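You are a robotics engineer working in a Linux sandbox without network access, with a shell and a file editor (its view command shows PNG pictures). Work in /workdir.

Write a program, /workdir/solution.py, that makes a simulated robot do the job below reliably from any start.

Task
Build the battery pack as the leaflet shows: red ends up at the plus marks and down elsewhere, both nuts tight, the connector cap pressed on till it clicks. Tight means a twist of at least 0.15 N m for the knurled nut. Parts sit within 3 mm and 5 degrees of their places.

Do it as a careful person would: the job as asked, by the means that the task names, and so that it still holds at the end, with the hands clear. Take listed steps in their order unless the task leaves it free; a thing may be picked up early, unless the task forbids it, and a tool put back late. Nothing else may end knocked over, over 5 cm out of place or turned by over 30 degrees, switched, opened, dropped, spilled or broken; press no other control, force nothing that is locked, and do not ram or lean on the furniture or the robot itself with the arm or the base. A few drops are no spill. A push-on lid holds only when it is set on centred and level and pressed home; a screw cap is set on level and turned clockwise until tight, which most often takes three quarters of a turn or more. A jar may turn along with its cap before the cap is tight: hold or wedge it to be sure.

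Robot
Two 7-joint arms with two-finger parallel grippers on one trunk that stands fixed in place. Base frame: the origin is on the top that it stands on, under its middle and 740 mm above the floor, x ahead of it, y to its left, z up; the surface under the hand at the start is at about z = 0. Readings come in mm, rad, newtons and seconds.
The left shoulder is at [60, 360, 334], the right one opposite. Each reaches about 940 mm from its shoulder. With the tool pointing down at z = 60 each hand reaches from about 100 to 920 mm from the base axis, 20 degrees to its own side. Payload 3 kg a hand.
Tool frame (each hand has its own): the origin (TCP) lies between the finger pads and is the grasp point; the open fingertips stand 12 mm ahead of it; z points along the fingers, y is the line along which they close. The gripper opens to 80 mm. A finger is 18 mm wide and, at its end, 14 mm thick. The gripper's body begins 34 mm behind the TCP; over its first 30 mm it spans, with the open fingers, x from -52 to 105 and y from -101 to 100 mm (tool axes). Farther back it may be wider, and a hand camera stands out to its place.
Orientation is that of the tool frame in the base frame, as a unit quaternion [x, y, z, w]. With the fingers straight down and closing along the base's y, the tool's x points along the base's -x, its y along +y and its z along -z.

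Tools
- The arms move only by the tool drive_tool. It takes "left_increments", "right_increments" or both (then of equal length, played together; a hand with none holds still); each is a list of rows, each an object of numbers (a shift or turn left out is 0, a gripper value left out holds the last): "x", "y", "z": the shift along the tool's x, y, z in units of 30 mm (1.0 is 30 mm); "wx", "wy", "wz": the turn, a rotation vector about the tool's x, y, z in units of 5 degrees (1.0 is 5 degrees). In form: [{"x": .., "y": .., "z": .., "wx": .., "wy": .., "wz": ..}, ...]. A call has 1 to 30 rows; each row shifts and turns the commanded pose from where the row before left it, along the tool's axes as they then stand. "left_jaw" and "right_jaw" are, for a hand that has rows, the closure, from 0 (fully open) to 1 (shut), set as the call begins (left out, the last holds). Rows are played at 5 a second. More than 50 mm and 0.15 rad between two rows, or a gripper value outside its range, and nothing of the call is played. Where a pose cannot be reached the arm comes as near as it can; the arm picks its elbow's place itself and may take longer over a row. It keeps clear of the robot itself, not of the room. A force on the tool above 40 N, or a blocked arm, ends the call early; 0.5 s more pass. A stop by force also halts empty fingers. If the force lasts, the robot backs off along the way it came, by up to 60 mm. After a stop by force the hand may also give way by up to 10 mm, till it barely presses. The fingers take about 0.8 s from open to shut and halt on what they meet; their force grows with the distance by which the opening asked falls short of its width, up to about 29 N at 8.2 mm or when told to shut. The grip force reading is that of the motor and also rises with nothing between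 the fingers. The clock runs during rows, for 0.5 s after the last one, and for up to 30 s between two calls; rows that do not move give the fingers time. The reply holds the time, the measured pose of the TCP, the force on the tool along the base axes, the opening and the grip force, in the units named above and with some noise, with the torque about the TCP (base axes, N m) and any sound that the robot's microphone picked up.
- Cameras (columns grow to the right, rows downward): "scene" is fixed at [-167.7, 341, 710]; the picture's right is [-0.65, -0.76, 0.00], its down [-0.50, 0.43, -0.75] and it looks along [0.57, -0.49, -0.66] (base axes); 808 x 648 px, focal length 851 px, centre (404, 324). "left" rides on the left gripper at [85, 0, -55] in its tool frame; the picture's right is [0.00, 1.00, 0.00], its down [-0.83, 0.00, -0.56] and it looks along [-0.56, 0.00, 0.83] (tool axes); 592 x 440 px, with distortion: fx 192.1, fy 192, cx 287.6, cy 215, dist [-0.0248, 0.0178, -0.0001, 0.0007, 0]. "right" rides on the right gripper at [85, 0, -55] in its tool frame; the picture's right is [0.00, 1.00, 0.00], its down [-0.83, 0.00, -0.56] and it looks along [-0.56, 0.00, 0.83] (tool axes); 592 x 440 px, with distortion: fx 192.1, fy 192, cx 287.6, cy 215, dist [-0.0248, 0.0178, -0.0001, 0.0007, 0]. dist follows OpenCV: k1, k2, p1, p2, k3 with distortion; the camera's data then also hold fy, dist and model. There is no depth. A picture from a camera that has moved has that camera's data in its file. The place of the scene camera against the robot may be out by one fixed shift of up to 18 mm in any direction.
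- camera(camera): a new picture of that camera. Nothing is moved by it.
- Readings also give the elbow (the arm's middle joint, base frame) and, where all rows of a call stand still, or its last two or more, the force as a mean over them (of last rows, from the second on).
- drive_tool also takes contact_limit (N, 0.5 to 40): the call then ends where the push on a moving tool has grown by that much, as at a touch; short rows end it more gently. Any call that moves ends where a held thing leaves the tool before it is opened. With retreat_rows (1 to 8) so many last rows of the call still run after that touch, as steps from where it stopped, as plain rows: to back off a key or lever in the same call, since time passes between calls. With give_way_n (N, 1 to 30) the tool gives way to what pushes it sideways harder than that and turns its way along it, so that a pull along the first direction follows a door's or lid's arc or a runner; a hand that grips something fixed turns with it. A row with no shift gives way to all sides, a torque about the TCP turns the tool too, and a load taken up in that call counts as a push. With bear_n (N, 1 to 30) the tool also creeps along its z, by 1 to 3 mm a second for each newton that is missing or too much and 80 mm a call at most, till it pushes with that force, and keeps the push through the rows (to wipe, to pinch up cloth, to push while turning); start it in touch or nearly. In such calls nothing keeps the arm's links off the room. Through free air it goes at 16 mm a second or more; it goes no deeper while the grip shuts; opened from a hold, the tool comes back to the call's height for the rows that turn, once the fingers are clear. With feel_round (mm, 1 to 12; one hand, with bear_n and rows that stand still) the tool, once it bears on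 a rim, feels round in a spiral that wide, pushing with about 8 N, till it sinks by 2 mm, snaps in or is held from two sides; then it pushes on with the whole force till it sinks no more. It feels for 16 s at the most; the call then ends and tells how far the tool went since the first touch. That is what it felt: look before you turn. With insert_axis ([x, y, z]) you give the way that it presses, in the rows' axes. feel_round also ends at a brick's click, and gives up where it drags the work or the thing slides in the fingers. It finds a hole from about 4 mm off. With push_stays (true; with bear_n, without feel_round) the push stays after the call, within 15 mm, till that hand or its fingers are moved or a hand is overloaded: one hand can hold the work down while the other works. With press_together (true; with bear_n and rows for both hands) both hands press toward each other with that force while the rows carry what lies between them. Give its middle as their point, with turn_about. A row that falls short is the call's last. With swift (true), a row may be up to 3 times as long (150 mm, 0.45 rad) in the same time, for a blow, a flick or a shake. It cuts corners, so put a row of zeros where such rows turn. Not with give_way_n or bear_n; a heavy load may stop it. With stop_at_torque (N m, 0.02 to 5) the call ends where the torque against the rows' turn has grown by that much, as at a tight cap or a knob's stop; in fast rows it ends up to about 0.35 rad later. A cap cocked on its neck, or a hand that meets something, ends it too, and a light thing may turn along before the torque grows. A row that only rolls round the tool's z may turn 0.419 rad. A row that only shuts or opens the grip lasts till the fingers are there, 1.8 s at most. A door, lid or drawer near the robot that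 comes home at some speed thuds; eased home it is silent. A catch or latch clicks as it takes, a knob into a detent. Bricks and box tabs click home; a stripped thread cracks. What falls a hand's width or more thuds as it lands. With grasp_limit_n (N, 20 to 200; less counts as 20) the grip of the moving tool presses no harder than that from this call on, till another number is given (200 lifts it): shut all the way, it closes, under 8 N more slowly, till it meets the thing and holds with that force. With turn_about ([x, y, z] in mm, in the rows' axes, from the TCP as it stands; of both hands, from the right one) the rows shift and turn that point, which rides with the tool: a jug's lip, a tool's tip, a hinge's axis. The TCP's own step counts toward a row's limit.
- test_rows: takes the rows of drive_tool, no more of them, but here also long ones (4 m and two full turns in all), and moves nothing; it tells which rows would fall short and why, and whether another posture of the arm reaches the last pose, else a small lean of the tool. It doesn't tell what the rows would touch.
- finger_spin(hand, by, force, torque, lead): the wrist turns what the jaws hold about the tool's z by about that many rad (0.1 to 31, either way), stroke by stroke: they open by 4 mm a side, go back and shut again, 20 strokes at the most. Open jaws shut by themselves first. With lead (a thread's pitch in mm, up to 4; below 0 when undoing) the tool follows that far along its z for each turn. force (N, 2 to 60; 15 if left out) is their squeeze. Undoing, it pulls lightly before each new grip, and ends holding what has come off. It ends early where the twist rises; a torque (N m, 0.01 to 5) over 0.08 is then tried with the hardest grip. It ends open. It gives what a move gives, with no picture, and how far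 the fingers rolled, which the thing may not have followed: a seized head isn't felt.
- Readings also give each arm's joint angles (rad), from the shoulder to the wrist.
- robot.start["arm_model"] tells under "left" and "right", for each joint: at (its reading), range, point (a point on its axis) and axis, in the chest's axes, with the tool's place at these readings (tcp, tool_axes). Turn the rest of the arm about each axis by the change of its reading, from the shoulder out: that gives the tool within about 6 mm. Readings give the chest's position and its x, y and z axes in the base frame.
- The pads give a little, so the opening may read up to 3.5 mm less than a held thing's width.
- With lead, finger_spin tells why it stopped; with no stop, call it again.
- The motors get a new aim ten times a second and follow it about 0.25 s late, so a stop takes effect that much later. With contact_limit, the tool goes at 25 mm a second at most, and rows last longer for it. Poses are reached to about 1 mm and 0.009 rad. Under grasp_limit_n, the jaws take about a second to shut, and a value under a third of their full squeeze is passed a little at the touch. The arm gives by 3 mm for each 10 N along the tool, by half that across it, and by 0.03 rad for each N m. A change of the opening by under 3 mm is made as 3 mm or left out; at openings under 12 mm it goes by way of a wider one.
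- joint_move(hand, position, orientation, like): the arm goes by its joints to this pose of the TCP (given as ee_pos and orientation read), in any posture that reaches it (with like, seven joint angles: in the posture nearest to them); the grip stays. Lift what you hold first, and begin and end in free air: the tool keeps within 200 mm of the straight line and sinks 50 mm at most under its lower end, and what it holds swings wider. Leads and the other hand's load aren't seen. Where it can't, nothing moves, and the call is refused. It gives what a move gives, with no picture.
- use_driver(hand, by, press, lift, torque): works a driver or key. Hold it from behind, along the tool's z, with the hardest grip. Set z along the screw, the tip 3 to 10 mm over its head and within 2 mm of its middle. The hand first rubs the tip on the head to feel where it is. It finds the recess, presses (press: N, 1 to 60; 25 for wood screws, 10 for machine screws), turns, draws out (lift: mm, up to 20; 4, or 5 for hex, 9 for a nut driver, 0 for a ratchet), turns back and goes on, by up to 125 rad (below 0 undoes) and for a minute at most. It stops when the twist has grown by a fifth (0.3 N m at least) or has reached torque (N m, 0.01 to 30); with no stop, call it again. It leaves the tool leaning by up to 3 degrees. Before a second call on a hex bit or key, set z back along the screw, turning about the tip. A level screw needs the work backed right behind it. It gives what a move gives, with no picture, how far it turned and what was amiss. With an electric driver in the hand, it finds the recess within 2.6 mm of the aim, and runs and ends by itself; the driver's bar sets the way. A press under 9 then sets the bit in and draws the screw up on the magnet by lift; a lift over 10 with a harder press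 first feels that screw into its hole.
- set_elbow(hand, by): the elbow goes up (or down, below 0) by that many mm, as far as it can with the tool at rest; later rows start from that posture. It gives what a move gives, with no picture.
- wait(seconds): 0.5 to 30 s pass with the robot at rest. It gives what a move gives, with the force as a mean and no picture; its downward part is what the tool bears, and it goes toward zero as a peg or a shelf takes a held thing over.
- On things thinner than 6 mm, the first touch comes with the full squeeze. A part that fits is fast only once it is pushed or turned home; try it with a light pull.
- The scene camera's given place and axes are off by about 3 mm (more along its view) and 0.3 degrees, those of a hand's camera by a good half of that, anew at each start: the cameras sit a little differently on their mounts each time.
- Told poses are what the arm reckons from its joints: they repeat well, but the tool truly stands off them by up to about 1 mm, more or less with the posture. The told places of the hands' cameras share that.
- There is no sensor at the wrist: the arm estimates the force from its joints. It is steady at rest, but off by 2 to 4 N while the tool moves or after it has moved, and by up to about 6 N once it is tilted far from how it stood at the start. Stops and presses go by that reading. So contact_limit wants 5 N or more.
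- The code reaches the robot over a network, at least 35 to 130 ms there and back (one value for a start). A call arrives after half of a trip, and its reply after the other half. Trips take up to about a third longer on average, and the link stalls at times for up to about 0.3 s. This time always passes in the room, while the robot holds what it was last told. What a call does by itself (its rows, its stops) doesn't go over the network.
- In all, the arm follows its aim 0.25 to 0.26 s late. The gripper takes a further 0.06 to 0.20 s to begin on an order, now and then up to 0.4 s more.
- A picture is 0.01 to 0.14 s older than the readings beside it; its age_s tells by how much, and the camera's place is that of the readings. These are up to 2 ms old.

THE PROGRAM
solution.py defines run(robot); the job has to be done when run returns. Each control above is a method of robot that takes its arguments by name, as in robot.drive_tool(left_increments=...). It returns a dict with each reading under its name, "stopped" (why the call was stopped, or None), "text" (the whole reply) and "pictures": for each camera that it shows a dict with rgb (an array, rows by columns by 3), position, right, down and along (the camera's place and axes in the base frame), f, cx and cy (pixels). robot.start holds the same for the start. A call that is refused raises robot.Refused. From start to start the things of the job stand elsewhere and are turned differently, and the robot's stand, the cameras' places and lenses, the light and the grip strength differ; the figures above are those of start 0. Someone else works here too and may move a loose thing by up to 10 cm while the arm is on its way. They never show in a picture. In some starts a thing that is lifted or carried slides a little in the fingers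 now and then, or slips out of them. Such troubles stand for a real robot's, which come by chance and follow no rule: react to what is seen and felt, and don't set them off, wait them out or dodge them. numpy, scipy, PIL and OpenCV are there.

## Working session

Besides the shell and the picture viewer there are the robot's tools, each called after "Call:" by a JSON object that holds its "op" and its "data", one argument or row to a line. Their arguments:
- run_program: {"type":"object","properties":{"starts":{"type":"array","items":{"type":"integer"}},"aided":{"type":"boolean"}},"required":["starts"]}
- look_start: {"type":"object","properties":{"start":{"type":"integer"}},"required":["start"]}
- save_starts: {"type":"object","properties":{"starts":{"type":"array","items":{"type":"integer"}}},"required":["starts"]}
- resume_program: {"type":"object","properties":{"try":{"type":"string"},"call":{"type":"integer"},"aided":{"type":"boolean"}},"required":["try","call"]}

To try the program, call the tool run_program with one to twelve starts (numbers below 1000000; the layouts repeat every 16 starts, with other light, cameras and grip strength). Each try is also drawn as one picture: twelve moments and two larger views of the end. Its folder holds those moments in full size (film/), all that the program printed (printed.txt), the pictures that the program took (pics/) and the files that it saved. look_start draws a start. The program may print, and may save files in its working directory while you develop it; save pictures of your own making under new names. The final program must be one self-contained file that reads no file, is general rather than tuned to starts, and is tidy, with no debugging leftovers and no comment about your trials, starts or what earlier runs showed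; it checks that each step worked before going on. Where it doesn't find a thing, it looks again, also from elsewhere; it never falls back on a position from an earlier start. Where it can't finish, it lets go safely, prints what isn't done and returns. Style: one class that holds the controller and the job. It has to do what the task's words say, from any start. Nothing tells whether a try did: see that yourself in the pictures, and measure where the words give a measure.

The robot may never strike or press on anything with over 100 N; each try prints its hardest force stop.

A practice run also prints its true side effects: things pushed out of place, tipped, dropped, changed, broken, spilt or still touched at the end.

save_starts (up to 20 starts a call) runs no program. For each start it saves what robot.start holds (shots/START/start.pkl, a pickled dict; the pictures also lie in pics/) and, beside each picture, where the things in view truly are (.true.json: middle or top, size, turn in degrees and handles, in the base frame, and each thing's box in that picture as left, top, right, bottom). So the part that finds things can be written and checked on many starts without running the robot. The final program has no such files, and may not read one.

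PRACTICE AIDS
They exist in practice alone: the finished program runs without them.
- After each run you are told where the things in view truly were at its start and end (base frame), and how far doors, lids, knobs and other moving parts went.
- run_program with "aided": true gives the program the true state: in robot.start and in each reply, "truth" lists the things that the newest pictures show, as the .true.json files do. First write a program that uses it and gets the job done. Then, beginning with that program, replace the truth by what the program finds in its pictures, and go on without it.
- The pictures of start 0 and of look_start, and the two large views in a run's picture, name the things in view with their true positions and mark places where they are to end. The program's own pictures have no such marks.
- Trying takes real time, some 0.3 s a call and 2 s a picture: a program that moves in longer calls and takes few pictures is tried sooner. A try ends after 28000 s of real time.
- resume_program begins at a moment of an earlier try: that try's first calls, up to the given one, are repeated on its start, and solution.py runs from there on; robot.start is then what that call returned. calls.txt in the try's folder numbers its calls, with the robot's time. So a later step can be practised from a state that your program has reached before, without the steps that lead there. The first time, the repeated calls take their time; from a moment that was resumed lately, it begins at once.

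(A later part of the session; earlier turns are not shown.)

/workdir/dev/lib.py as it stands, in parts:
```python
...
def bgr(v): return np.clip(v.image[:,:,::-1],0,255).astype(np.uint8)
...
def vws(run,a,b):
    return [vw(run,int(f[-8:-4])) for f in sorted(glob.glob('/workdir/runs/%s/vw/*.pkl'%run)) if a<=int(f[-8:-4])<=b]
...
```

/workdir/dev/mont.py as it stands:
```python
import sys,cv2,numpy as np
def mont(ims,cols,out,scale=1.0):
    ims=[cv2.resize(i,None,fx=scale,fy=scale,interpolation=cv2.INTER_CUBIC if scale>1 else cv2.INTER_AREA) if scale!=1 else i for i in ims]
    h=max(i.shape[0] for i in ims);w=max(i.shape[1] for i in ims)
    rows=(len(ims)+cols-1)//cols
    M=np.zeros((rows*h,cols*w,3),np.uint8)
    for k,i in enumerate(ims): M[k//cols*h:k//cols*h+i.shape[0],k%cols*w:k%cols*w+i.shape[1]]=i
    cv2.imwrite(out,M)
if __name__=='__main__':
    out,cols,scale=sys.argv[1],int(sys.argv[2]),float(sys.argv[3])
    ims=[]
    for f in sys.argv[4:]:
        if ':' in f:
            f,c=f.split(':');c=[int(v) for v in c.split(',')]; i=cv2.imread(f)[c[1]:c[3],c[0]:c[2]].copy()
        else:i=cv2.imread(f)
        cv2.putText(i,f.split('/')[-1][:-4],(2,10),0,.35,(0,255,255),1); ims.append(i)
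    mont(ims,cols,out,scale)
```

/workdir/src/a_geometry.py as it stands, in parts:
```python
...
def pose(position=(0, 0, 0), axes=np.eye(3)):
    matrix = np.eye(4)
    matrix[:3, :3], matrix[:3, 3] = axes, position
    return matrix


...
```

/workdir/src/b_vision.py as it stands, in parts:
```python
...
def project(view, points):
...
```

```bash
cd /workdir; cat dev/wrap.py; cat dev/build.sh dev/lg.sh dev/ed.py; cat lib.py 2>/dev/null || cat dev/lib.py; cat dev/t31.py; cat dev/t30.py; cat dev/t8.py
```

```text
# ================================================================ DEV WRAPPER
import sys, os, pickle, time, traceback, functools
np.set_printoptions(precision=1, suppress=True, linewidth=220)
RESUME = None
_T0 = time.time()
DROPS = 0
class _Spy:
    def __init__(s, r): s._r = r; s.n = 0; s.t = 0; s.truth = []; s.quiet = 0
    def __getattr__(s, k):
        a = getattr(s._r, k)
        if k not in ('drive_tool', 'camera', 'test_rows', 'joint_move', 'finger_spin', 'wait', 'set_elbow'): return a
        def f(**kw):
            s.n += 1
            if time.time() - _T0 > 2700: raise TimeoutError('dev wall clock')
            try: r = a(**kw)
            except Exception as e:
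                print('      !! refused', k, str(e)[:200]); raise
            s.t = r.get('time', s.t)
            if r.get('truth'): s.truth = r['truth']
            t = [l for l in r['text'].split('\n') if l and not l.startswith(('time', 'left_', 'right_', 'chest', 'head pan')) and 'joints allow' not in l and not l.startswith('stops so far')]
            if k == 'test_rows':
                if 'fall short' in r['text']: print('      test:', ' | '.join(t)[:170])
            elif k != 'camera' and (t or 'contact_limit' in kw or 'bear_n' in kw):
                h = _B.hand; t = ' | '.join(t).split('; the commanded')[0].replace('the force on the tool changed by as much as was asked', 'touch')
                print('      %s%s' % (k[:6], '*' if 'bear_n' in kw else ''), np.array(r[h + '_ee_pos']), 'F', r[h + '_ft_force'], 'w', r[h + '_width'], t[:260])
            return r
        return f
def _tw(M): return np.r_[M[:3, 3], np.degrees(Rotation.from_matrix(M[:3, :3]).as_rotvec())]
def _d(A, B): return np.r_[(A - B)[:3, 3], np.degrees(Rotation.from_matrix(A[:3, :3] @ B[:3, :3].T).as_rotvec())]
def _hd(M): return '%s %d/%d' % (M[:3, 3], np.degrees(heading(M)), np.degrees(np.arcsin(np.clip(M[2, 0], -1, 1))))
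def _err(t):
    c = [np.array(x['centre']) for x in _S.truth if x['name'].endswith(t.kind)]
    return ' true-est %s' % min((x - t.pose[:3, 3] for x in c), key=np.linalg.norm) if c else ''
def _desc(a):
    if isinstance(a, np.ndarray) and a.shape == (4, 4): return str(a[:3, 3])
    if hasattr(a, 'opening'): return 'grip(%s w%.0f o%d c%.1f)' % (_hd(a.tool), a.width, a.opening, a.cost)
    if hasattr(a, 'kind'): return '%s%s' % (a.kind, a.pose[:3, 3]) + ('' if hasattr(a, 'filled') else ' up%s' % a.pose[2, :3])
    return str(a) if isinstance(a, (str, int, float)) else ''
_shots = []
def _overlay(v, t, label, others=(), size=240, pad=40):
    uv = project(v, carry(t.pose, SHAPES[t.kind].corners)); c = (uv.max(0) + uv.min(0)) / 2; s = size / ((uv.max(0) - uv.min(0)).max() + pad)
    M = np.array([[s, 0, size / 2 - s * c[0]], [0, s, size / 2 - s * c[1]]]); im = cv2.warpAffine(np.clip(v.image[:, :, ::-1], 0, 255).astype(np.uint8), M, (size, size), flags=cv2.INTER_CUBIC); im = (255 * (im / 255.) ** (1 / 1.3)).astype(np.uint8)
    P, D = visible_edges(v, t, others)
    if len(P):
        o, pl, _ = match_edges(v, P, D, 1.5)
        for u, k in zip(project(v, P), pl * np.exp(-(o / .9) ** 2)): cv2.circle(im, tuple(np.round((M @ np.r_[u, 1]) * 16).astype(int).tolist()), 16, (0, 255, 0) if k > .4 else (255, 0, 255), -1, cv2.LINE_AA, 4)
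    cv2.putText(im, label, (3, 14), 0, .45, (255, 255, 255), 1, cv2.LINE_AA); os.makedirs('ov', exist_ok=True); cv2.imwrite('ov/%04d_%s.jpg' % (_S.n, label.split()[1]), im)
def _watch(name):
    f = globals()[name]
    def g(thing, views, freedom, others=(), *a, **k):
        r = f(thing, views, freedom, others, *a, **k); who = sys._getframe(1).f_code.co_name
        if who in ('pick', 'put_down', 'fit_in', 'confirm', 'find_base_again'):
            print('    %s.%s %s e%.2f c%.2f s%.2f d%s%s' % (who, name, r.kind, r.edges, r.colour, score(r), _d(r.pose, thing.pose), _err(r)))
            if who != 'find_base_again' and (who != 'look_at_load' or freedom[2] < 1): _overlay(views[min(1, len(views) - 1)], r, '%d %s %.2f' % (_S.n, who, score(r)), others)
        return r
    globals()[name] = g
def _trace(name):
    f = getattr(PackBuilder, name)
    def g(s, *a, **k):
        if name == 'clear_the_way': _save(s)
        else: print('[%d %.0fs cpu%.0f %s] %s' % (_S.n, _S.t, time.process_time(), s.hand, name), *map(_desc, a))
        r = f(s, *a, **k)
        if name in ('survey', 'inspect'):
            for p in (s.parts if name == 'survey' else a[:1]): print('     ', _desc(p), 'rest' if p.resting else 'TUMBLED', 's%.2f' % score(p) if hasattr(p, 'edges') else '')
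            if name == 'survey': print('      base', _tw(s.base.pose), 'missing', {k: v for k, v in s.missing().items() if v}, 'clutter', len(s.clutter))
        return r
    setattr(PackBuilder, name, g)
def _save(s):
    os.makedirs('st', exist_ok=True); d = {k: v for k, v in s.__dict__.items() if k not in ('robot', 'reply')}
    d['parts'] = [SimpleNamespace(**{**p.__dict__, 'views': [] if p.resting else p.views}) for p in s.parts]
    pickle.dump(d, open('st/%04d.pkl' % _S.n, 'wb'))
_inf = in_fingers
def in_fingers(part, view, tool, others):
    r = _inf(part, view, tool, others); print('    held %s s%.2f d%s%s' % (r.kind, score(r), _d(r.pose, part.pose), _err(r))); _overlay(view, r, '%d held %.2f' % (_S.n, score(r)), others); return r
_pic = PackBuilder.picture
def _picture(s):
    v = _pic(s); os.makedirs('vw', exist_ok=True)
    pickle.dump(dict(hand=v.hand, pose=v.pose, dist=v.dist, focal=v.focal, centre=v.centre, tool=s.tool(), width=s.reading('width'), held=s.held, colours=cv2.imencode('.png', v.colours)[1], image=cv2.imencode('.jpg', np.clip(v.image, 0, 255).astype(np.uint8), [1, 97])[1], truth=_S.truth), open('vw/%04d.pkl' % _S.n, 'wb'))
    return v
PackBuilder.picture = _picture
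_np = near_place
def near_place(e, views, others):
    r = _np(e, views, others); print('    near_place %s s%.2f e%.2f d%s%s' % (r.kind, score(r), r.edges, _d(r.pose, e.pose), _err(r))); _overlay(views[0], r, '%d near%d %.2f' % (_S.n, e.pose[0, 3] + e.pose[1, 3], score(r)), others); return r
near_place.__globals__['near_place'] = near_place
_bring = PackBuilder.bring; _count = {}; _rng = None
def _dropping(s, target):
    global _rng
    v = _bring(s, target); k = s.held.kind
    if DROPS and sys._getframe(1).f_code.co_name == 'fit_in':
        _rng = _rng or np.random.default_rng(int(abs(s.base.pose[0, 3]) * 1000)); _count[k] = _count.get(k, 0) + 1
        if _count[k] in ((3, 8) if k == 'cell' else (1,)):
            by = _rng.normal(size=3) * [1, 1, 0] * _rng.choice([0, 4, 15]); print('DROP', k, by)
            s.drive([shifted(s.aim, by)]); g, s.held = s.held, None; s.set_jaws(min(80, g.width + 12)); s.held = g; s.set_jaws(0)
    return v
PackBuilder.bring = _dropping
def run(robot):
    global _S, _B
    out = sys.stdout; sys.stdout = open('log.txt', 'w', buffering=1)
    _S = _Spy(robot)
    for n in ('fit', 'refit'): _watch(n)
    for n in 'begin survey inspect take_up pick fit_in put_down recover set_aside confirm examine tighten press_home look_at_base clear_the_way withdraw'.split(): _trace(n)
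    if RESUME:
        _B = PackBuilder.__new__(PackBuilder); _B.__dict__.update(pickle.load(open(RESUME, 'rb'))); _B.robot = _S; _S.n = int(RESUME[-8:-4]); _B.reply = _S.wait(seconds=.5)
    else: _B = PackBuilder(_S)
    try: _B.build()
    except Exception: traceback.print_exc(file=sys.stdout)
    sys.stdout.flush(); L = open('log.txt').read().split('\n')
    print('t=%.0f' % _S.t, *[l[:110] for l in [l[9:70] for l in L if l.startswith('Setback')][:7] + [l for l in L if l.startswith(('Not fit', 'The pack', 'Traceback'))]], sep=' / ', file=out)
#!/bin/bash
# build.sh [final | RESUME-pickle]
cd /workdir; cat src/[a-e]_*.py > solution.py
if [ "$1" != final ]; then cat dev/wrap.py >> solution.py; [ -n "$1" ] && sed -i "s#^RESUME = None#RESUME = '$(realpath $1)'#" solution.py; fi
python -m py_compile solution.py && wc -l solution.py
#!/bin/bash
# condensed log
grep -vE '^      (cell|bridge|sleeve|collar|cover|nut|cap)\[|find_base_again|take_up' $1 | sed -E 's/stops so far: [0-9]+, the hardest at [0-9]+ N( \| )?//; s/stopped in row [0-9]+ \((left|right) hand\): //; s/the (left|right) tool went since the first touch/went/; s/it sank and bears again, or is held from two sides/sank/; s/ +/ /g; s/\[ /[/g; s/-0\. /0 /g; s/ cpu[0-9]+//' | grep -vE '^ (drive_|joint_) .* w [0-9.]+ ?$' | cut -c1-170
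def edit(p,*pairs):
    p='/workdir/src/'+p.replace('.py','')+'.py';s=open(p).read()
    for a,b in pairs:
        assert s.count(a)==1,(s.count(a),a)
        s=s.replace(a,b)
    open(p,'w').write(s)
def method(p,name,new,indent='    '):
    import re
    p='/workdir/src/'+p.replace('.py','')+'.py';s=open(p).read()
    m=re.search(r'^%sdef %s\(.*?(?=^%s(def |# -)|^\S|\Z)'%(indent,name,indent) if indent else r'^def %s\(.*?(?=^[^\s)]|\Z)'%name,s,re.S|re.M)
    if not indent:
        a=re.search(r'^def %s\('%name,s,re.M).start();m2=re.search(r'^[^\s]',s[a+4:],re.M|re.S);m2=re.search(r'\n(?=[^\s])',s[a:]);b=a+m2.end() if m2 else len(s)
    else: a,b=m.span()
    old=s[a:b];tail=old[len(old.rstrip('\n')):]
    open(p,'w').write(s[:a]+(new.strip('\n')+tail if new else '')+s[b:])
import sys,pickle,glob,time
sys.path.insert(0,'/workdir/dev')
exec(''.join(open(f).read() for f in sorted(glob.glob('/workdir/src/[a-e]_*.py'))))
from mont import mont
np.set_printoptions(precision=2,suppress=True,linewidth=200)
def loadviews(f,mounts=None):
    P=pickle.load(open(f,'rb'));V=[];T={}
    for p in P:
        for t in p.get('truth') or []: T[(t['name'],tuple(t['centre']))]=t
        if p['cam']=='scene':continue
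        h=p['cam']
        if isinstance(p['right'],tuple): p['left_pose']=p['left'];p['right_pose']=p['right'];p['right']=np.cross(p['down'],p['along'])
        v=make_view(p,h,mounts[h] if mounts else pose(),pose(*p[h+'_pose']),p.get(h+'_w',80),0);v.tag=p['tag'];v.tool=pose(*p[h+'_pose']);V.append(v)
    return V,list(T.values())
PAL=np.array([(200,120,40),(120,170,210),(200,200,200),(0,170,0),(0,0,220),(0,130,255),(0,255,255),(60,0,60)],np.uint8)
def bgr(v): return np.clip(v.image[:,:,::-1],0,255).astype(np.uint8)
def overlay(v,t,size=260,others=(),gain=1.3,pad=14):
    uv=project(v,carry(t.pose,SHAPES[t.kind].corners));c=(uv.max(0)+uv.min(0))/2;s=size/((uv.max(0)-uv.min(0)).max()+pad)
    M=np.array([[s,0,size/2-s*c[0]],[0,s,size/2-s*c[1]]]);im=cv2.warpAffine(bgr(v),M,(size,size),flags=cv2.INTER_CUBIC);im=(255*(im/255.)**(1/gain)).astype(np.uint8)
    P,D=visible_edges(v,t,others)
    if len(P):
        o,pl,_=match_edges(v,P,D,1.5)
        for u,k in zip(project(v,P),pl*np.exp(-(o/.9)**2)): cv2.circle(im,tuple(np.round((M@np.r_[u,1])*16).astype(int).tolist()),16,(0,255,0) if k>.4 else (255,0,255),-1,cv2.LINE_AA,4)
    return im
def tw(M): return np.r_[M[:3,3],np.degrees(Rotation.from_matrix(M[:3,:3]).as_rotvec())]
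def vw(run,n):
    d=pickle.load(open(glob.glob('/workdir/runs/%s/vw/%04d.pkl'%(run,n))[0],'rb'));v=SimpleNamespace(**d)
    v.colours=cv2.imdecode(d['colours'],0);v.image=cv2.imdecode(d['image'],1).astype(np.float32);v.gaps={};v.n=n;return v
def vws(run,a,b):
    return [vw(run,int(f[-8:-4])) for f in sorted(glob.glob('/workdir/runs/%s/vw/*.pkl'%run)) if a<=int(f[-8:-4])<=b]
def state(run,n):
    b=PackBuilder.__new__(PackBuilder);b.__dict__.update(pickle.load(open(glob.glob('/workdir/runs/%s/st/%04d.pkl'%(run,n))[0],'rb')));return b
def ortho(v,z,x0,x1,y0,y1,s=2):
    X,Y=np.meshgrid(np.arange(x1,x0,-1/s),np.arange(y1,y0,-1/s),indexing='ij');uv=project(v,np.stack([X,Y,0*X+z],-1)).astype(np.float32)
    return cv2.remap(bgr(v),uv,None,cv2.INTER_CUBIC),cv2.remap(v.colours,uv,None,cv2.INTER_NEAREST,borderValue=7)
from lib import *
B=state('026_start0',int(sys.argv[1]));V=vws('026_start0',*map(int,sys.argv[2:4]));print(len(V),tw(B.leaflet.pose))
mat=mat_under(B.base);known=B.pack()+[p for p in B.parts if not(p.kind=='cell' and p.pose[0,3]>500)]
w={k:0 for k in KINDS};w['cell']=1
for m in(110,180):
    t=time.time();P=find_parts(V,mat,B.leaflet,known,w,m);print([(p.pose[:3,3],p.pose[:3,2],score(p)) for p in P],time.time()-t)
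# dry run from saved states:  t30.py RUN:N ...
exec(open('t8.py').read().split('for s in map')[0])
for a in sys.argv[1:]:
    run,n=a.split(':');s=state(run,int(n));t0=time.time();b=D(R);b.log=[]
    b.base,b.leaflet,b.parts,b.clutter,b.steps=s.base,s.leaflet,s.parts,s.clutter,s.steps;b.take_up('left');dry(b,a)
# offline dry run of the planner on true layouts
from lib import *
import json,os
st=pickle.load(open('/workdir/shots/0/start.pkl','rb'))
class R: start=st
CAPS={0:(176,-173,7.5,180,83),2:(147,-53,7,90,135),8:(190,-116,10.5,-1,-10),10:(193,-99,7.5,0,30)}
def world(s):
    T={}
    for f in glob.glob('/workdir/shots/%d/pics/*.true.json'%s):
        for t in json.load(open(f))['things']: T[(t['name'],tuple(t['centre']))]=t
    cov=[t for t in T.values() if t['name'].endswith('cover')][0]['centre']
    if os.path.exists('world%d.pkl'%s):
        base,lf,parts,cl=pickle.load(open('world%d.pkl'%s,'rb'))
        P=[]
        for p in parts:
            q=thing_at(p.kind,p.pose);q.resting=p.resting;P.append(q)
            if p.kind=='cap':
                if s==0:q.pose=q.pose@pose(axes=turn('y',180))
                if s in(2,10):q.pose=q.pose@pose(axes=turn('y',90))
        return base,lf,P,cl
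    base=thing_at('base',pose((cov[0]-4,cov[1]+202,40.5),turn('z',-90)));mat=mat_under(base)
    lf=thing_at('leaflet',pose((base.pose[0,3]+175,base.pose[1,3],0),turn('zx',(-90,60))));P=[]
    for t in T.values():
        k=t['name'].split()[-1];c=np.array(t['centre'],float)
        if t['tilt'] in(0,180,90):
            up={0:(0,0,1),180:(0,0,-1),90:(1,0,0)}[t['tilt']]
            M=standing(k,up,t['yaw']+90*(t['tilt']==90),np.r_[c[:2],0]);M[2,3]+=14*(c[2]-M[2,3]>7)+8*(k=='cover')
        else: M=pose(c,turn('yz',(-t['tilt'],t['yaw'])))
        P.append(thing_at(k,M))
    P.append(thing_at('cap',standing('cap',(0,0,1),40,np.array([base.pose[0,3]-70,base.pose[1,3]-10,14.]))))
    return base,lf,P,np.zeros((0,3))
class D(PackBuilder):
    def can_drive(s,p): return len(p)<=30
    def take_up(s,h):
        if h!=s.hand: s.log.append('<%s>'%h[0]);s.hand=h;s.at(forward(s.arms[h],np.array([READY]))[0][0])
    def at(s,M):
        s.aim=M;s.reply=dict(s.reply);s.reply[s.hand+'_joint angles']=inverse(s.arms[s.hand],M[None])[0][0];s.reply[s.hand+'_width']=30
    def pick(s,part,grip,path): s.g=grip;s.p=part;s.forget(part);return True
    def d(s,M): return '%d/%d'%(np.degrees(heading(M)),np.degrees(np.arcsin(M[2,0])))
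    def fit_in(s,place,t): part=s.p;place.filled=True;M=t@np.linalg.inv(s.g.held);s.log.append(part.kind[:3]+('(%s>%s)'%(s.d(s.g.tool),s.d(M)) if part.kind in('cap',) else ''));s.at(shifted(M,40*UP))
    def put_down(s,t):
        part=s.p
        M=t@np.linalg.inv(s.g.held);s.log.append('[%s %s %s > %s %s]'%(part.kind,part.pose[:3,3].astype(int),s.d(s.g.tool),t[:3,3].astype(int),s.d(M)))
        part.pose=settled(s.g,t).pose;part.resting=True;part.moves+=1;part.checked=False;s.parts.append(part);s.at(shifted(M,40*UP))
cnt=[0,0]
_lo=PackBuilder.leads_on
def lo(s,*a):
    r=_lo(s,*a);cnt[not r]+=1;return r
D.leads_on=lo
_tt=PackBuilder.try_to
def tt(s,*a):
    cnt[:]=0,0;t=time.process_time();r=_tt(s,*a)
    if cnt[1]>3 or time.process_time()-t>8: s.log.append('{%s %s %s no%d %.0fs}'%(a[0],a[1].kind,r,cnt[1],time.process_time()-t))
    return r
D.try_to=tt
def dry(b,name):
    t0=time.time()
    try:
        for k in range(45):
            if not b.step_due() or time.time()-t0>150:break
            if not b.clear_the_way(): b.work_on(b.step_due())
    except RuntimeError as e: b.log.append('FAIL %s'%e)
    print(name,'%.0fs'%(time.time()-t0),'LEFT %d'%len(b.open_places()) if b.step_due() else 'OK',' '.join(b.log),flush=True)
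for s in map(int,sys.argv[1:]):
    b=D(R);b.log=[];b.base,b.leaflet,b.parts,b.clutter=world(s);b.steps=leaflet_steps([1,0,1,0]);b.take_up('left');dry(b,s)
```

```bash
cd /workdir; ls runs | tail -20; grep -n -i "spin\|nut" runs/027_start14/log.txt | cut -c1-330 | head -70
```

```text
024_start10
024_start12
024_start13
024_start6
025_start0
025_start13
025_start15
025_start8
026_start0
026_start13
026_start15
026_start8
027_start1
027_start11
027_start14
027_start3
027_start4
027_start5
027_start8
027_start9
13:[87 142s cpu103 left] inspect nut[256.2  82.2  21. ] up[-0.  0.  1.]
14:      nut[256.2  82.3  21. ] up[-0. -0.  1.] rest s0.64
15:[93 155s cpu106 left] inspect nut[239. 130.  21.] up[-0. -0.  1.]
16:      nut[238.9 130.4  21. ] up[-0. -0.  1.] rest s0.62
32:      nut[256.2  82.3  21. ] up[-0. -0.  1.] rest s0.64
33:      nut[238.9 130.4  21. ] up[-0. -0.  1.] rest s0.62
218:      nut[256.2  82.3  21. ] up[-0. -0.  1.] rest s0.64
219:      nut[238.9 130.4  21. ] up[-0. -0.  1.] rest s0.62
261:      nut[256.2  82.3  21. ] up[-0. -0.  1.] rest s0.64
262:      nut[238.9 130.4  21. ] up[-0. -0.  1.] rest s0.62
279:      nut[256.2  82.3  21. ] up[-0. -0.  1.] rest s0.64
280:      nut[238.9 130.4  21. ] up[-0. -0.  1.] rest s0.62
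319:[666 868s cpu193 left] pick nut[256.2  82.3  21. ] up[-0. -0.  1.] grip([256.2  82.3  28. ] -80/0 w19 o31 c0.0) 
321:    pick.refit nut e0.68 c0.90 s0.64 d[-0.8  0.2 -0.  -0.  -0.   0. ] true-est [-0.4 -0.5  0. ]
323:[675 881s cpu193 left] fit_in nut[-60.    0.   62.5] [341.5  -9.3 107.4]
324:    held nut s0.58 d[-0.1 -0.  -0.  -0.   0.  -0. ] true-est [-0.5  0.5  0.7]
330:[683 896s cpu194 left] tighten nut[-60.    0.   62.5]
340:[693 1212s cpu194 left] confirm nut[-60.    0.   62.5]
341:    confirm.fit nut e0.78 c0.92 s0.74 d[-0.3  0.1 -0.  -0.  -0.  -0. ] true-est [-1.2 -0.8  0.1]
343:[696 1212s cpu195 left] pick nut[238.9 130.4  21. ] up[-0. -0.  1.] grip([238.9 130.4  28. ] 69/0 w20 o32 c0.0) 
345:    pick.refit nut e0.67 c0.93 s0.63 d[-0.2 -0.3  0.   0.   0.  -0. ] true-est [-0.7 -0.1 -0. ]
347:[706 1232s cpu195 left] fit_in nut[60.   0.  62.5] [ 341.3 -129.3  107.3]
348:    held nut s0.60 d[ 0.4 -0.  -0.3 -0.  -0.   0. ] true-est [-1.1 -0.2 -0.6]
352:[716 1250s cpu196 left] tighten nut[60.   0.  62.5]
365:Setback: the nut has not become tight
370:[746 1373s cpu200 left] examine nut[60.   0.  62.5]  0.45
371:    near_place nut s0.29 e0.31 d[-11.6  -1.   -0.7  -0.2  -2.   -0. ] true-est [-5.7  1.   6.9]
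375:[771 1398s cpu259 left] inspect nut[305.8 -68.8  88.6] up[0.9 0.  0.4]
376:      nut[307.5 -78.2  87. ] up[ 1.  -0.   0.2] TUMBLED s0.35
378:      nut[307.5 -78.2  87. ] up[ 1.  -0.   0.2] TUMBLED s0.35
390:[791 1440s cpu268 left] pick nut[307.5 -78.2  87. ] up[ 1.  -0.   0.2] grip([302.7 -78.   93.8] -2/-9 w20 o32 c4.0) 
392:    pick.refit nut e0.38 c0.94 s0.36 d[  1.7   0.1   0.5  -0.4 -11.6   0.7] true-est [ 13.8 -51.8  21.5]
405:Setback: no nut can be reached
410:[840 1531s cpu284 left] examine nut[60.   0.  62.5]  0.45
411:    near_place nut s0.32 e0.34 d[-10.8  -0.6  -0.9  -1.6 -18.3  -0. ] true-est [-5.8  0.6  7.1]
415:[865 1556s cpu339 left] inspect nut[306.4 -86.1  89.2] up[ 1. -0. -0.]
416:      nut[306.9 -85.   89.4] up[ 0.9  0.1 -0.4] TUMBLED s0.29
418:      nut[306.9 -85.   89.4] up[ 0.9  0.1 -0.4] TUMBLED s0.29
420:Setback: no nut can be reached
425:[889 1630s cpu349 left] examine nut[60.   0.  62.5]  0.45
426:    near_place nut s0.35 e0.37 d[-11.1  -0.4  -1.1  -1.9 -15.5  -0. ] true-est [-4.9  0.5  7.3]
430:[914 1656s cpu409 left] inspect nut[306.8 -77.7  88.7] up[ 0.9 -0.  -0.5]
431:      nut[308.  -82.3  88. ] up[ 1. -0.  0.] TUMBLED s0.31
433:      nut[308.  -82.3  88. ] up[ 1. -0.  0.] TUMBLED s0.31
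437:[929 1717s cpu416 right] pick nut[308.  -82.3  88. ] up[ 1. -0.  0.] grip([300.8 -81.9  95.5] 178/62 w20 o34 c11.0) 
439:    pick.refit nut e0.32 c0.92 s0.30 d[-1.   0.4 -1.5  0.4  0.5 -1.7] true-est [ 16.1 -48.1  22.5]
441:Setback: the fingers have met something on the way down to the nut
448:      nut[306.9 -81.9  86.5] up[ 1. -0.  0.] TUMBLED s0.31
450:Setback: no nut can be reached
455:[982 1793s cpu437 right] examine nut[60.   0.  62.5]  0.45
456:    near_place nut s0.38 e0.39 d[-10.6   0.9  -1.    1.5 -17.4  -0. ] true-est [-4.8 -0.4  7.3]
460:[1007 1818s cpu464 right] inspect nut[ 303.7 -113.4   89.9] up[ 1.  0. -0.]
461:      nut[ 307.1 -104.3   89.3] up[ 1.  -0.  -0.1] TUMBLED s0.28
463:      nut[ 307.1 -104.3   89.3] up[ 1.  -0.  -0.1] TUMBLED s0.28
465:Setback: no nut can be reached
470:[1033 1894s cpu477 right] examine nut[60.   0.  62.5]  0.45
471:    near_place nut s0.38 e0.40 d[-10.7   0.7  -1.    3.3 -17.4  -0. ] true-est [-4.7 -0.3  7.3]
475:[1058 1920s cpu528 right] inspect nut[ 306.2 -129.5   89.3] up[ 1.   0.  -0.1]
476:      nut[ 301.3 -128.6   87.1] up[1.  0.  0.2] TUMBLED s0.30
478:      nut[ 301.3 -128.6   87.1] up[1.  0.  0.2] TUMBLED s0.30
481:[1066 1962s cpu534 right] pick nut[ 301.3 -128.6   87.1] up[1.  0.  0.2] grip([ 300.5 -128.5   93.4] 9/20 w20 o34 c2.9) 
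483:    pick.refit nut e0.38 c0.90 s0.35 d[ 0.3 -0.9  0.3 -2.1 -4.5 10. ] true-est [21.5 -0.4 21.7]
485:[1073 1971s cpu537 right] pick nut[ 301.5 -129.6   87.3] up[1.  0.  0.2] grip([ 300.3 -129.7   93.6] 4/15 w20 o32 c0.8) 
487:    pick.refit nut e0.38 c0.91 s0.35 d[ 0.3 -0.2  1.1  0.6  1.3 -2.6] true-est [21.1 -0.3 20.6]
489:Setback: the fingers have met something on the way down to the nut
495:[1108 2006s cpu565 right] inspect nut[304.2 -85.7  90.4] up[ 1.  -0.   0.1]
496:      nut[313.8 -93.3  91.1] up[0.9 0.  0.5] TUMBLED s0.33
498:      nut[313.8 -93.3  91.1] up[0.9 0.  0.5] TUMBLED s0.33
500:Setback: no nut can be reached
505:[1131 2072s cpu575 right] examine nut[60.   0.  62.5]  0.45
```

```bash
cd /workdir; sed -n 323,372p runs/027_start14/log.txt | cut -c1-380; grep -h "finger" runs/02[0-7]_*/log.txt | grep -v "fingers have" | sed -E 's/.*w [0-9.]+ //' | sed -E 's/[0-9]+\.[0-9]+/N/g; s/[0-9]+/N/g' | sort | uniq -c | sort -rn | head -20
```

```text
[675 881s cpu193 left] fit_in nut[-60.    0.   62.5] [341.5  -9.3 107.4]
    held nut s0.58 d[-0.1 -0.  -0.  -0.   0.  -0. ] true-est [-0.5  0.5  0.7]
    fit_in.fit base e0.48 c0.90 s0.45 d[ 0.5 -0.2  0.   0.   0.  -0. ]
      drive_ [342.4  -9.8 126.5] F [0.1, -0.4, 0.4] w 18.7 
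      drive_ [341.7  -9.5 118.4] F [-0.5, 0.3, 0.0] w 18.7 stopped in row 4 (left hand): touch
      drive_* [340.5 -10.1 114.9] F [-0.4, -1.0, -1.3] w 18.7 the left tool went since the first touch: [-1.5, -0.4, -3.2] | stopped in row 1 (left hand): it sank and bears again, or is held from two sides
      drive_ [340.5 -10.  114.9] F [0.0, 0.1, -0.7] w 18.7 stopped in row 2 (left hand): touch
[683 896s cpu194 left] tighten nut[-60.    0.   62.5]
      finger [339.9  -9.8 113.5] F [-0.2, -1.3, -0.8] w 30.0 fingers rolled: 19.199 | strokes: 7
      drive_ [339.9  -9.7 111.4] F [-0.2, -1.7, 0.0] w 30.0 
      finger [339.8  -9.2 110.6] F [-0.6, -0.4, -1.1] w 31.1 fingers rolled: 15.708 | strokes: 6
      drive_ [340.8 -10.  111.2] F [-0.9, -0.3, -0.7] w 31.1 
      finger [340.3 -10.  110.2] F [0.4, -0.8, -1.6] w 30.9 fingers rolled: 9.233 | strokes: 7
      drive_ [340.6  -9.8 111.3] F [0.4, -0.7, -2.0] w 30.9 
      finger [340.6  -8.9 112.8] F [-0.2, 0.0, -0.8] w 30.2 fingers rolled: 16.93 | strokes: 6
      drive_ [340.1  -9.7 110.9] F [0.3, 0.2, -0.3] w 30.2 
      finger [340.5 -10.4 111.8] F [-0.8, 0.2, -1.7] w 30.7 fingers rolled: 6.37 | strokes: 8 | stopped: the twist at the wrist rose to the torque asked for
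[693 1212s cpu194 left] confirm nut[-60.    0.   62.5]
    confirm.fit nut e0.78 c0.92 s0.74 d[-0.3  0.1 -0.  -0.  -0.  -0. ] true-est [-1.2 -0.8  0.1]
[694 1212s cpu194 left] take_up left
[696 1212s cpu195 left] pick nut[238.9 130.4  21. ] up[-0. -0.  1.] grip([238.9 130.4  28. ] 69/0 w20 o32 c0.0) 
      drive_ [239.3 130.8  51.1] F [-0.1, 1.1, -0.6] w 30.7 
    pick.refit nut e0.67 c0.93 s0.63 d[-0.2 -0.3  0.   0.   0.  -0. ] true-est [-0.7 -0.1 -0. ]
      drive_ [238.8 130.3  27.4] F [0.4, 0.1, 0.3] w 30.7 
[706 1232s cpu195 left] fit_in nut[60.   0.  62.5] [ 341.3 -129.3  107.3]
    held nut s0.60 d[ 0.4 -0.  -0.3 -0.  -0.   0. ] true-est [-1.1 -0.2 -0.6]
    fit_in.fit base e0.46 c0.86 s0.42 d[-0.7  0.7  0.   0.  -0.  -0. ]
      drive_ [ 340.2 -127.4  124.6] F [0.4, -0.1, -0.3] w 19.1 
      drive_ [ 340.2 -129.3  114.2] F [-0.9, -0.1, -0.4] w 19.1 stopped in row 5 (left hand): touch
[716 1250s cpu196 left] tighten nut[60.   0.  62.5]
      finger [ 340.5 -131.7  112.1] F [-0.3, 0.9, -2.1] w 31.5 fingers rolled: 15.533 | strokes: 6
      drive_ [ 339.9 -128.8  111.3] F [-0.3, 0.4, -1.4] w 31.5 
      finger [ 341.7 -125.3  117.3] F [1.6, -0.5, -0.8] w 0.0 fingers rolled: 0.0 | strokes: 0 | stopped: the grip shut on nothing
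      drive_ [ 341.9 -125.3  117.2] F [0.4, 0.2, -0.2] w 0.0 stopped in row 2 (left hand): touch
      finger [ 341.9 -125.4  117.2] F [0.3, -0.1, -0.4] w 0.0 fingers rolled: 0.0 | strokes: 0 | stopped: the jaws are shut, and hold nothing
      drive_ [ 342.  -125.5  117.2] F [0.2, 0.2, -0.2] w 0.0 stopped in row 3 (left hand): touch
      finger [ 342.  -125.5  117.2] F [0.2, -0.2, -0.4] w 0.0 fingers rolled: 0.0 | strokes: 0 | stopped: the jaws are shut, and hold nothing
      drive_ [ 342.  -125.5  117.2] F [-0.1, 0.3, -0.1] w 0.0 stopped in row 3 (left hand): touch
      finger [ 342.  -125.6  117.2] F [-0.1, -0.1, -0.5] w 0.0 fingers rolled: 0.0 | strokes: 0 | stopped: the jaws are shut, and hold nothing
      drive_ [ 342.2 -125.6  117.2] F [0.2, 0.2, 0.3] w 0.0 stopped in row 2 (left hand): touch
      finger [ 342.1 -125.6  117.2] F [0.1, 0.0, 0.1] w 0.0 fingers rolled: 0.0 | strokes: 0 | stopped: the jaws are shut, and hold nothing
      drive_ [ 342.2 -125.7  117.2] F [0.3, -0.3, 0.1] w 0.0 stopped in row 3 (left hand): touch
Setback: the nut has not become tight
[729 1346s cpu196 left] recover
[729 1346s cpu196 left] withdraw
    find_base_again.refit base e0.36 c0.86 s0.33 d[ 0.  -0.7  0.  -0.   0.  -0.9]
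    find_base_again.refit base e0.36 c0.86 s0.33 d[ 0.  -0.7  0.  -0.   0.  -0.9]
[746 1373s cpu200 left] examine nut[60.   0.  62.5]  0.45
    near_place nut s0.29 e0.31 d[-11.6  -1.   -0.7  -0.2  -2.   -0. ] true-est [-5.7  1.   6.9]
[746 1373s cpu201 left] survey 
     99 fingers rolled: N | strokes: N
     36 fingers rolled: N | strokes: N | stopped: the twist at the wrist rose to the torque asked for
     15 Setback: the cell has slipped out of the fingers
      5 Setback: the collar has slipped out of the fingers
      4 fingers rolled: N | strokes: N | stopped: the jaws are shut, and hold nothing
      4 fingers rolled: N | strokes: N | stopped: it turns too hard, or the strokes slip, at about N N m
      2 stops so far: N, the hardest at N N | fingers rolled: N | strokes: N
      2 Setback: the sleeve has slipped out of the fingers
      1 stops so far: N, the hardest at N N | fingers rolled: N | strokes: N | stopped: the twist at the wrist rose to the torque asked for
      1 fingers rolled: N | strokes: N | stopped: the grip shut on nothing
      1 Setback: the nut has slipped out of the fingers
      1 Setback: the bridge has slipped out of the fingers
```

```bash
cd /workdir; for f in runs/02[3-7]_*/log.txt; do echo "== $f"; awk '/\] tighten/{p=1} /\] (confirm|recover|pick|examine)/{p=0} p' $f | cut -c1-230 | sed -E 's/stops so far: [0-9]+, the hardest at [0-9]+ N( \| )?//; s/ +/ /g' | grep -v "^ drive" | sed -E 's/F \[[^]]*\]//' | cut -c1-200; done | head -150
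```

```text
== runs/024_start10/log.txt
[699 951s cpu177 right] tighten nut[-60. 0. 62.5]
 finger [340.7 -10.5 112.6]  w 31.4 fingers rolled: 17.628 | strokes: 7
 finger [339.8 -10.3 109.5]  w 31.0 fingers rolled: 18.85 | strokes: 7
 finger [340.5 -10.2 108.4]  w 31.0 fingers rolled: 4.852 | strokes: 5 | stopped: the twist at the wrist rose to the torque asked for
[745 1171s cpu181 right] tighten nut[60. 0. 62.5]
 finger [ 339.5 -130.4 111.4]  w 30.0 fingers rolled: 18.85 | strokes: 7
 finger [ 340.3 -130.4 111.5]  w 31.0 fingers rolled: 15.533 | strokes: 6
 finger [ 340. -129.7 112.6]  w 30.7 fingers rolled: 3.787 | strokes: 4 | stopped: the twist at the wrist rose to the torque asked for
== runs/024_start12/log.txt
[500 672s cpu110 left] tighten nut[-60. 0. 62.5]
 finger [339.1 40.5 111.3]  w 31.6 fingers rolled: 20.595 | strokes: 7
 finger [339.4 40.5 109.6]  w 31.4 fingers rolled: 15.708 | strokes: 6
 finger [339.8 40.3 109. ]  w 30.8 fingers rolled: 3.84 | strokes: 4 | stopped: the twist at the wrist rose to the torque asked for
[550 894s cpu114 left] tighten nut[60. 0. 62.5]
 finger [338.9 -80.5 111.9]  w 31.2 fingers rolled: 19.024 | strokes: 7
 finger [339.3 -79.3 111.2]  w 31.0 fingers rolled: 15.708 | strokes: 6
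 finger [339.2 -79.9 112.6]  w 30.8 fingers rolled: 5.603 | strokes: 4 | stopped: the twist at the wrist rose to the torque asked for
== runs/024_start13/log.txt
[803 1101s cpu205 left] tighten nut[-60. 0. 62.5]
 finger [339.5 -9.4 111.9]  w 31.1 fingers rolled: 18.675 | strokes: 7
 finger [339.5 -9.1 109.9]  w 31.1 fingers rolled: 15.708 | strokes: 6
 finger [340. -9.6 110.2]  w 30.8 fingers rolled: 4.747 | strokes: 4 | stopped: the twist at the wrist rose to the torque asked for
[828 1286s cpu206 left] tighten nut[60. 0. 62.5]
 finger [ 339.6 -129.5 113. ]  w 31.1 fingers rolled: 19.024 | strokes: 7
 finger [ 338.9 -128.6 111.9]  w 31.1 fingers rolled: 15.708 | strokes: 6
 finger [ 339.4 -129.6 112.3]  w 30.8 fingers rolled: 4.119 | strokes: 4 | stopped: the twist at the wrist rose to the torque asked for
== runs/024_start6/log.txt
[739 897s cpu143 left] tighten nut[-60. 0. 62.5]
 finger [339.6 -9.2 111.3]  w 31.2 fingers rolled: 19.548 | strokes: 7
 finger [339.5 -9.7 108.4]  w 31.2 fingers rolled: 15.708 | strokes: 6
 finger [340. -9.8 108.5]  w 31.0 fingers rolled: 4.311 | strokes: 5 | stopped: the twist at the wrist rose to the torque asked for
[767 1105s cpu144 left] tighten nut[60. 0. 62.5]
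 finger [ 339.4 -129.4 111.3]  w 31.2 fingers rolled: 19.548 | strokes: 7
 finger [ 339.5 -129.1 110.2]  w 30.8 fingers rolled: 18.518 | strokes: 9 | stopped: the twist at the wrist rose to the torque asked for
== runs/025_start0/log.txt
== runs/025_start13/log.txt
== runs/025_start15/log.txt
== runs/025_start8/log.txt
== runs/026_start0/log.txt
== runs/026_start13/log.txt
[583 850s cpu156 left] tighten nut[-60. 0. 62.5]
 finger [339.2 -9.7 113.8]  w 31.1 fingers rolled: 19.897 | strokes: 7
 finger [339.5 -9.3 113. ]  w 31.1 fingers rolled: 15.708 | strokes: 6
 finger [339.3 -9.7 111.8]  w 30.8 fingers rolled: 3.229 | strokes: 5 | stopped: the twist at the wrist rose to the torque asked for
[631 1078s cpu162 left] tighten nut[60. 0. 62.5]
 finger [ 339.3 -129.4 113. ]  w 31.4 fingers rolled: 19.722 | strokes: 7
 finger [ 339.5 -128.8 110.8]  w 31.4 fingers rolled: 18.85 | strokes: 7
 finger [ 339.2 -128.9 113. ]  w 30.8 fingers rolled: 11.99 | strokes: 6 | stopped: the twist at the wrist rose to the torque asked for
== runs/026_start15/log.txt
[553 787s cpu167 left] tighten nut[-60. 0. 62.5]
 finger [339.3 -9. 113.4]  w 30.9 fingers rolled: 19.897 | strokes: 7
 finger [338.1 -8.2 112.3]  w 30.9 fingers rolled: 15.708 | strokes: 6
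 finger [339.3 -9.5 112.8]  w 30.7 fingers rolled: 9.687 | strokes: 7 | stopped: the twist at the wrist rose to the torque asked for
[597 1031s cpu173 left] tighten nut[60. 0. 62.5]
 finger [ 338.3 -129.6 113.4]  w 30.9 fingers rolled: 16.755 | strokes: 6
 finger [ 338.8 -128.2 112.4]  w 30.9 fingers rolled: 15.708 | strokes: 6
 finger [ 338. -130.1 111.4]  w 30.8 fingers rolled: 6.37 | strokes: 5 | stopped: the twist at the wrist rose to the torque asked for
== runs/026_start8/log.txt
[601 806s cpu153 left] tighten nut[-60. 0. 62.5]
 finger [339.2 -9.4 113.2]  w 31.0 fingers rolled: 19.722 | strokes: 7
 finger [339.3 -8.9 111.1]  w 31.0 fingers rolled: 15.708 | strokes: 6
 finger [339.2 -9.4 110.7]  w 30.2 fingers rolled: 3.211 | strokes: 4 | stopped: the twist at the wrist rose to the torque asked for
[693 1113s cpu168 left] tighten nut[60. 0. 62.5]
 finger [ 339.1 -129.6 111.3]  w 30.0 fingers rolled: 19.722 | strokes: 7
 finger [ 339. -129.3 110.4]  w 30.2 fingers rolled: 18.85 | strokes: 7
 finger [ 338.7 -130.3 113.9]  w 30.5 fingers rolled: 15.708 | strokes: 6
 finger [ 338.5 -129.8 117.1]  w 31.0 fingers rolled: 15.708 | strokes: 6
 finger [ 338.7 -130.4 118.7]  w 31.0 fingers rolled: 15.708 | strokes: 6
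Setback: the nut has not become tight
[722 1484s cpu174 left] tighten nut[60. 0. 62.5]
 finger [ 338.6 -129.5 111.3]  w 30.2 fingers rolled: 4.73 | strokes: 4 | stopped: it turns too hard, or the strokes slip, at about 0.24 N m
Setback: the nut has not become tight
[750 1557s cpu179 left] tighten nut[60. 0. 62.5]
 finger [ 338.4 -129.5 111.8]  w 30.2 fingers rolled: 4.276 | strokes: 4 | stopped: the twist at the wrist rose to the torque asked for
== runs/027_start1/log.txt
[510 766s cpu158 left] tighten nut[-60. 0. 62.5]
 finger [339.8 -9.7 111.7]  w 30.4 fingers rolled: 19.199 | strokes: 7
 finger [340.5 -9.1 113.8]  w 76.9 fingers rolled: 16.406 | strokes: 6
 finger [340.4 -10. 113.3]  w 30.7 fingers rolled: 4.887 | strokes: 4 | stopped: the twist at the wrist rose to the torque asked for
[564 1005s cpu164 left] tighten nut[60. 0. 62.5]
 finger [ 340. -129.2 112.3]  w 30.0 fingers rolled: 19.024 | strokes: 7
 finger [ 340. -129. 108.5]  w 31.0 fingers rolled: 15.708 | strokes: 6
 finger [ 340. -129.3 112.9]  w 30.1 fingers rolled: 15.708 | strokes: 7
 finger [ 339.8 -126.3 113.9]  w 31.0 fingers rolled: 15.708 | strokes: 6
 finger [ 339.3 -128.5 114.9]  w 30.9 fingers rolled: 15.708 | strokes: 6
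 finger [ 339.6 -129.8 113.2]  w 31.0 fingers rolled: 15.848 | strokes: 7
Setback: the nut has not become tight
[599 1463s cpu169 left] tighten nut[60. 0. 62.5]
 finger [ 339.6 -128.8 112.1]  w 30.2 fingers rolled: 17.977 | strokes: 6
 finger [ 338.8 -129.1 113.3]  w 31.0 fingers rolled: 11.973 | strokes: 6
 finger [ 339.7 -129.8 112.7]  w 30.7 fingers rolled: 6.929 | strokes: 6 | stopped: the twist at the wrist rose to the torque asked for
== runs/027_start11/log.txt
[551 718s cpu155 left] tighten nut[-60. 0. 62.5]
 finger [289.8 40.6 113.3]  w 30.0 fingers rolled: 17.628 | strokes: 7
 finger [289.6 40.9 110.2]  w 31.0 fingers rolled: 18.85 | strokes: 7
 finger [290.3 40.6 110.5]  w 31.0 fingers rolled: 14.347 | strokes: 7 | stopped: the twist at the wrist rose to the torque asked for
[607 983s cpu160 left] tighten nut[60. 0. 62.5]
 finger [290.1 -79.1 111.2]  w 31.4 fingers rolled: 19.897 | strokes: 7
 finger [290.2 -78.6 112.5]  w 31.4 fingers rolled: 18.85 | strokes: 7
 finger [289.7 -79.6 112.3]  w 31.0 fingers rolled: 4.608 | strokes: 4 | stopped: the twist at the wrist rose to the torque asked for
== runs/027_start14/log.txt
[683 896s cpu194 left] tighten nut[-60. 0. 62.5]
 finger [339.9 -9.8 113.5]  w 30.0 fingers rolled: 19.199 | strokes: 7
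 finger [339.8 -9.2 110.6]  w 31.1 fingers rolled: 15.708 | strokes: 6
 finger [340.3 -10. 110.2]  w 30.9 fingers rolled: 9.233 | strokes: 7
 finger [340.6 -8.9 112.8]  w 30.2 fingers rolled: 16.93 | strokes: 6
 finger [340.5 -10.4 111.8]  w 30.7 fingers rolled: 6.37 | strokes: 8 | stopped: the twist at the wrist rose to the torque asked for
[716 1250s cpu196 left] tighten nut[60. 0. 62.5]
 finger [ 340.5 -131.7 112.1]  w 31.5 fingers rolled: 15.533 | strokes: 6
 finger [ 341.7 -125.3 117.3]  w 0.0 fingers rolled: 0.0 | strokes: 0 | stopped: the grip shut on nothing
 finger [ 341.9 -125.4 117.2]  w 0.0 fingers rolled: 0.0 | strokes: 0 | stopped: the jaws are shut, and hold nothing
 finger [ 342. -125.5 117.2]  w 0.0 fingers rolled: 0.0 | strokes: 0 | stopped: the jaws are shut, and hold nothing
 finger [ 342. -125.6 117.2]  w 0.0 fingers rolled: 0.0 | strokes: 0 | stopped: the jaws are shut, and hold nothing
 finger [ 342.1 -125.6 117.2]  w 0.0 fingers rolled: 0.0 | strokes: 0 | stopped: the jaws are shut, and hold nothing
Setback: the nut has not become tight
== runs/027_start3/log.txt
[533 742s cpu159 left] tighten nut[-60. 0. 62.5]
 finger [339. -10.5 112.9]  w 31.0 fingers rolled: 19.199 | strokes: 7
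 finger [339.5 -9.3 110.9]  w 31.0 fingers rolled: 15.708 | strokes: 6
 finger [339.4 -9.5 110.6]  w 30.8 fingers rolled: 4.73 | strokes: 4 | stopped: it turns too hard, or the strokes slip, at about 0.23 N m
[603 981s cpu174 left] tighten nut[60. 0. 62.5]
 finger [ 339.4 -129.4 113.1]  w 31.1 fingers rolled: 19.722 | strokes: 7
 finger [ 339.2 -129.5 111.2]  w 31.0 fingers rolled: 18.85 | strokes: 7
 finger [ 338.5 -129.5 114.5]  w 50.7 fingers rolled: 4.276 | strokes: 4 | stopped: it turns too hard, or the strokes slip, at about 0.24 N m
== runs/027_start4/log.txt
[745 1101s cpu266 left] tighten nut[-60. 0. 62.5]
 finger [340.6 -60. 111.9]  w 31.4 fingers rolled: 19.722 | strokes: 7
 finger [339.7 -59.6 109.5]  w 31.4 fingers rolled: 18.85 | strokes: 7
 finger [339. -59.8 114.4]  w 30.8 fingers rolled: 13.718 | strokes: 7 | stopped: the twist at the wrist rose to the torque asked for
[770 1334s cpu267 left] tighten nut[60. 0. 62.5]
 finger [ 339.4 -181.2 113.8]  w 31.4 fingers rolled: 18.85 | strokes: 7
 finger [ 339.4 -181.6 114.6]  w 51.2 fingers rolled: 9.425 | strokes: 7
 finger [ 339. -180.9 111.5]  w 31.4 fingers rolled: 9.425 | strokes: 7
 finger [ 339.1 -180.5 112.7]  w 51.5 fingers rolled: 8.378 | strokes: 6
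 finger [ 339.5 -181. 110.7]  w 31.4 fingers rolled: 9.425 | strokes: 7
 finger [ 338.9 -180.3 113.8]  w 31.4 fingers rolled: 9.425 | strokes: 7
Setback: the nut has not become tight
[805 1767s cpu273 left] tighten nut[60. 0. 62.5]
 finger [ 338.9 -179.8 114.2]  w 31.1 fingers rolled: 16.93 | strokes: 6
 finger [ 339.2 -180.8 113.3]  w 30.2 fingers rolled: 15.708 | strokes: 6
 finger [ 339.3 -180.5 114.1]  w 30.2 fingers rolled: 15.708 | strokes: 6
 finger [ 340.3 -179.9 114.2]  w 30.8 fingers rolled: 10.105 | strokes: 7 | stopped: the twist at the wrist rose to the torque asked for
== runs/027_start5/log.txt
[611 824s cpu167 left] tighten nut[-60. 0. 62.5]
 finger [339.5 -10.2 111.2]  w 30.0 fingers rolled: 19.199 | strokes: 7
 finger [339.7 -8.8 110.2]  w 30.2 fingers rolled: 19.373 | strokes: 7
 finger [340.9 -9.4 113.6]  w 30.8 fingers rolled: 14.469 | strokes: 9 | stopped: the twist at the wrist rose to the torque asked for
[639 1079s cpu169 left] tighten nut[60. 0. 62.5]
 finger [ 339.4 -129.6 111.9]  w 31.4 fingers rolled: 19.897 | strokes: 7
```

```bash
cd /workdir/dev; cat > t32.py <<'E'
from lib import *
V=vws('027_start14',729,746)
print([ (v.n,v.pose[:3,3].astype(int)) for v in V])
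print([t for t in V[-1].truth if 'nut' in t['name']])
ims=[]
for v in V:
    uv=project(v,np.array([330,-130,100.])).astype(int)
    im=bgr(v);c=cv2.getRectSubPix(im,(130,130),(float(uv[0]),float(uv[1])));ims.append(cv2.resize(c,(400,400),interpolation=cv2.INTER_CUBIC))
cv2.imwrite('/workdir/v/a.png',np.hstack(ims))
E
OMP_NUM_THREADS=1 python t32.py
```

```text
[(736, array([ 256, -132,  246])), (740, array([ 387, -201,  246])), (743, array([339, -44, 245])), (746, array([ 426, -127,  246]))]
[{'name': 'knurled nut', 'centre': [323.0, -130.0, 109.0], 'size': [20.0, 20.0, 14.0], 'yaw': -19.0, 'tilt': 11, 'foot_top_z': [99.0, 118.0]}, {'name': 'knurled nut', 'centre': [329.0, -11.0, 106.0], 'size': [20.0, 20.0, 14.0], 'yaw': -60.0, 'tilt': 11, 'foot_top_z': [97.0, 116.0]}]
```

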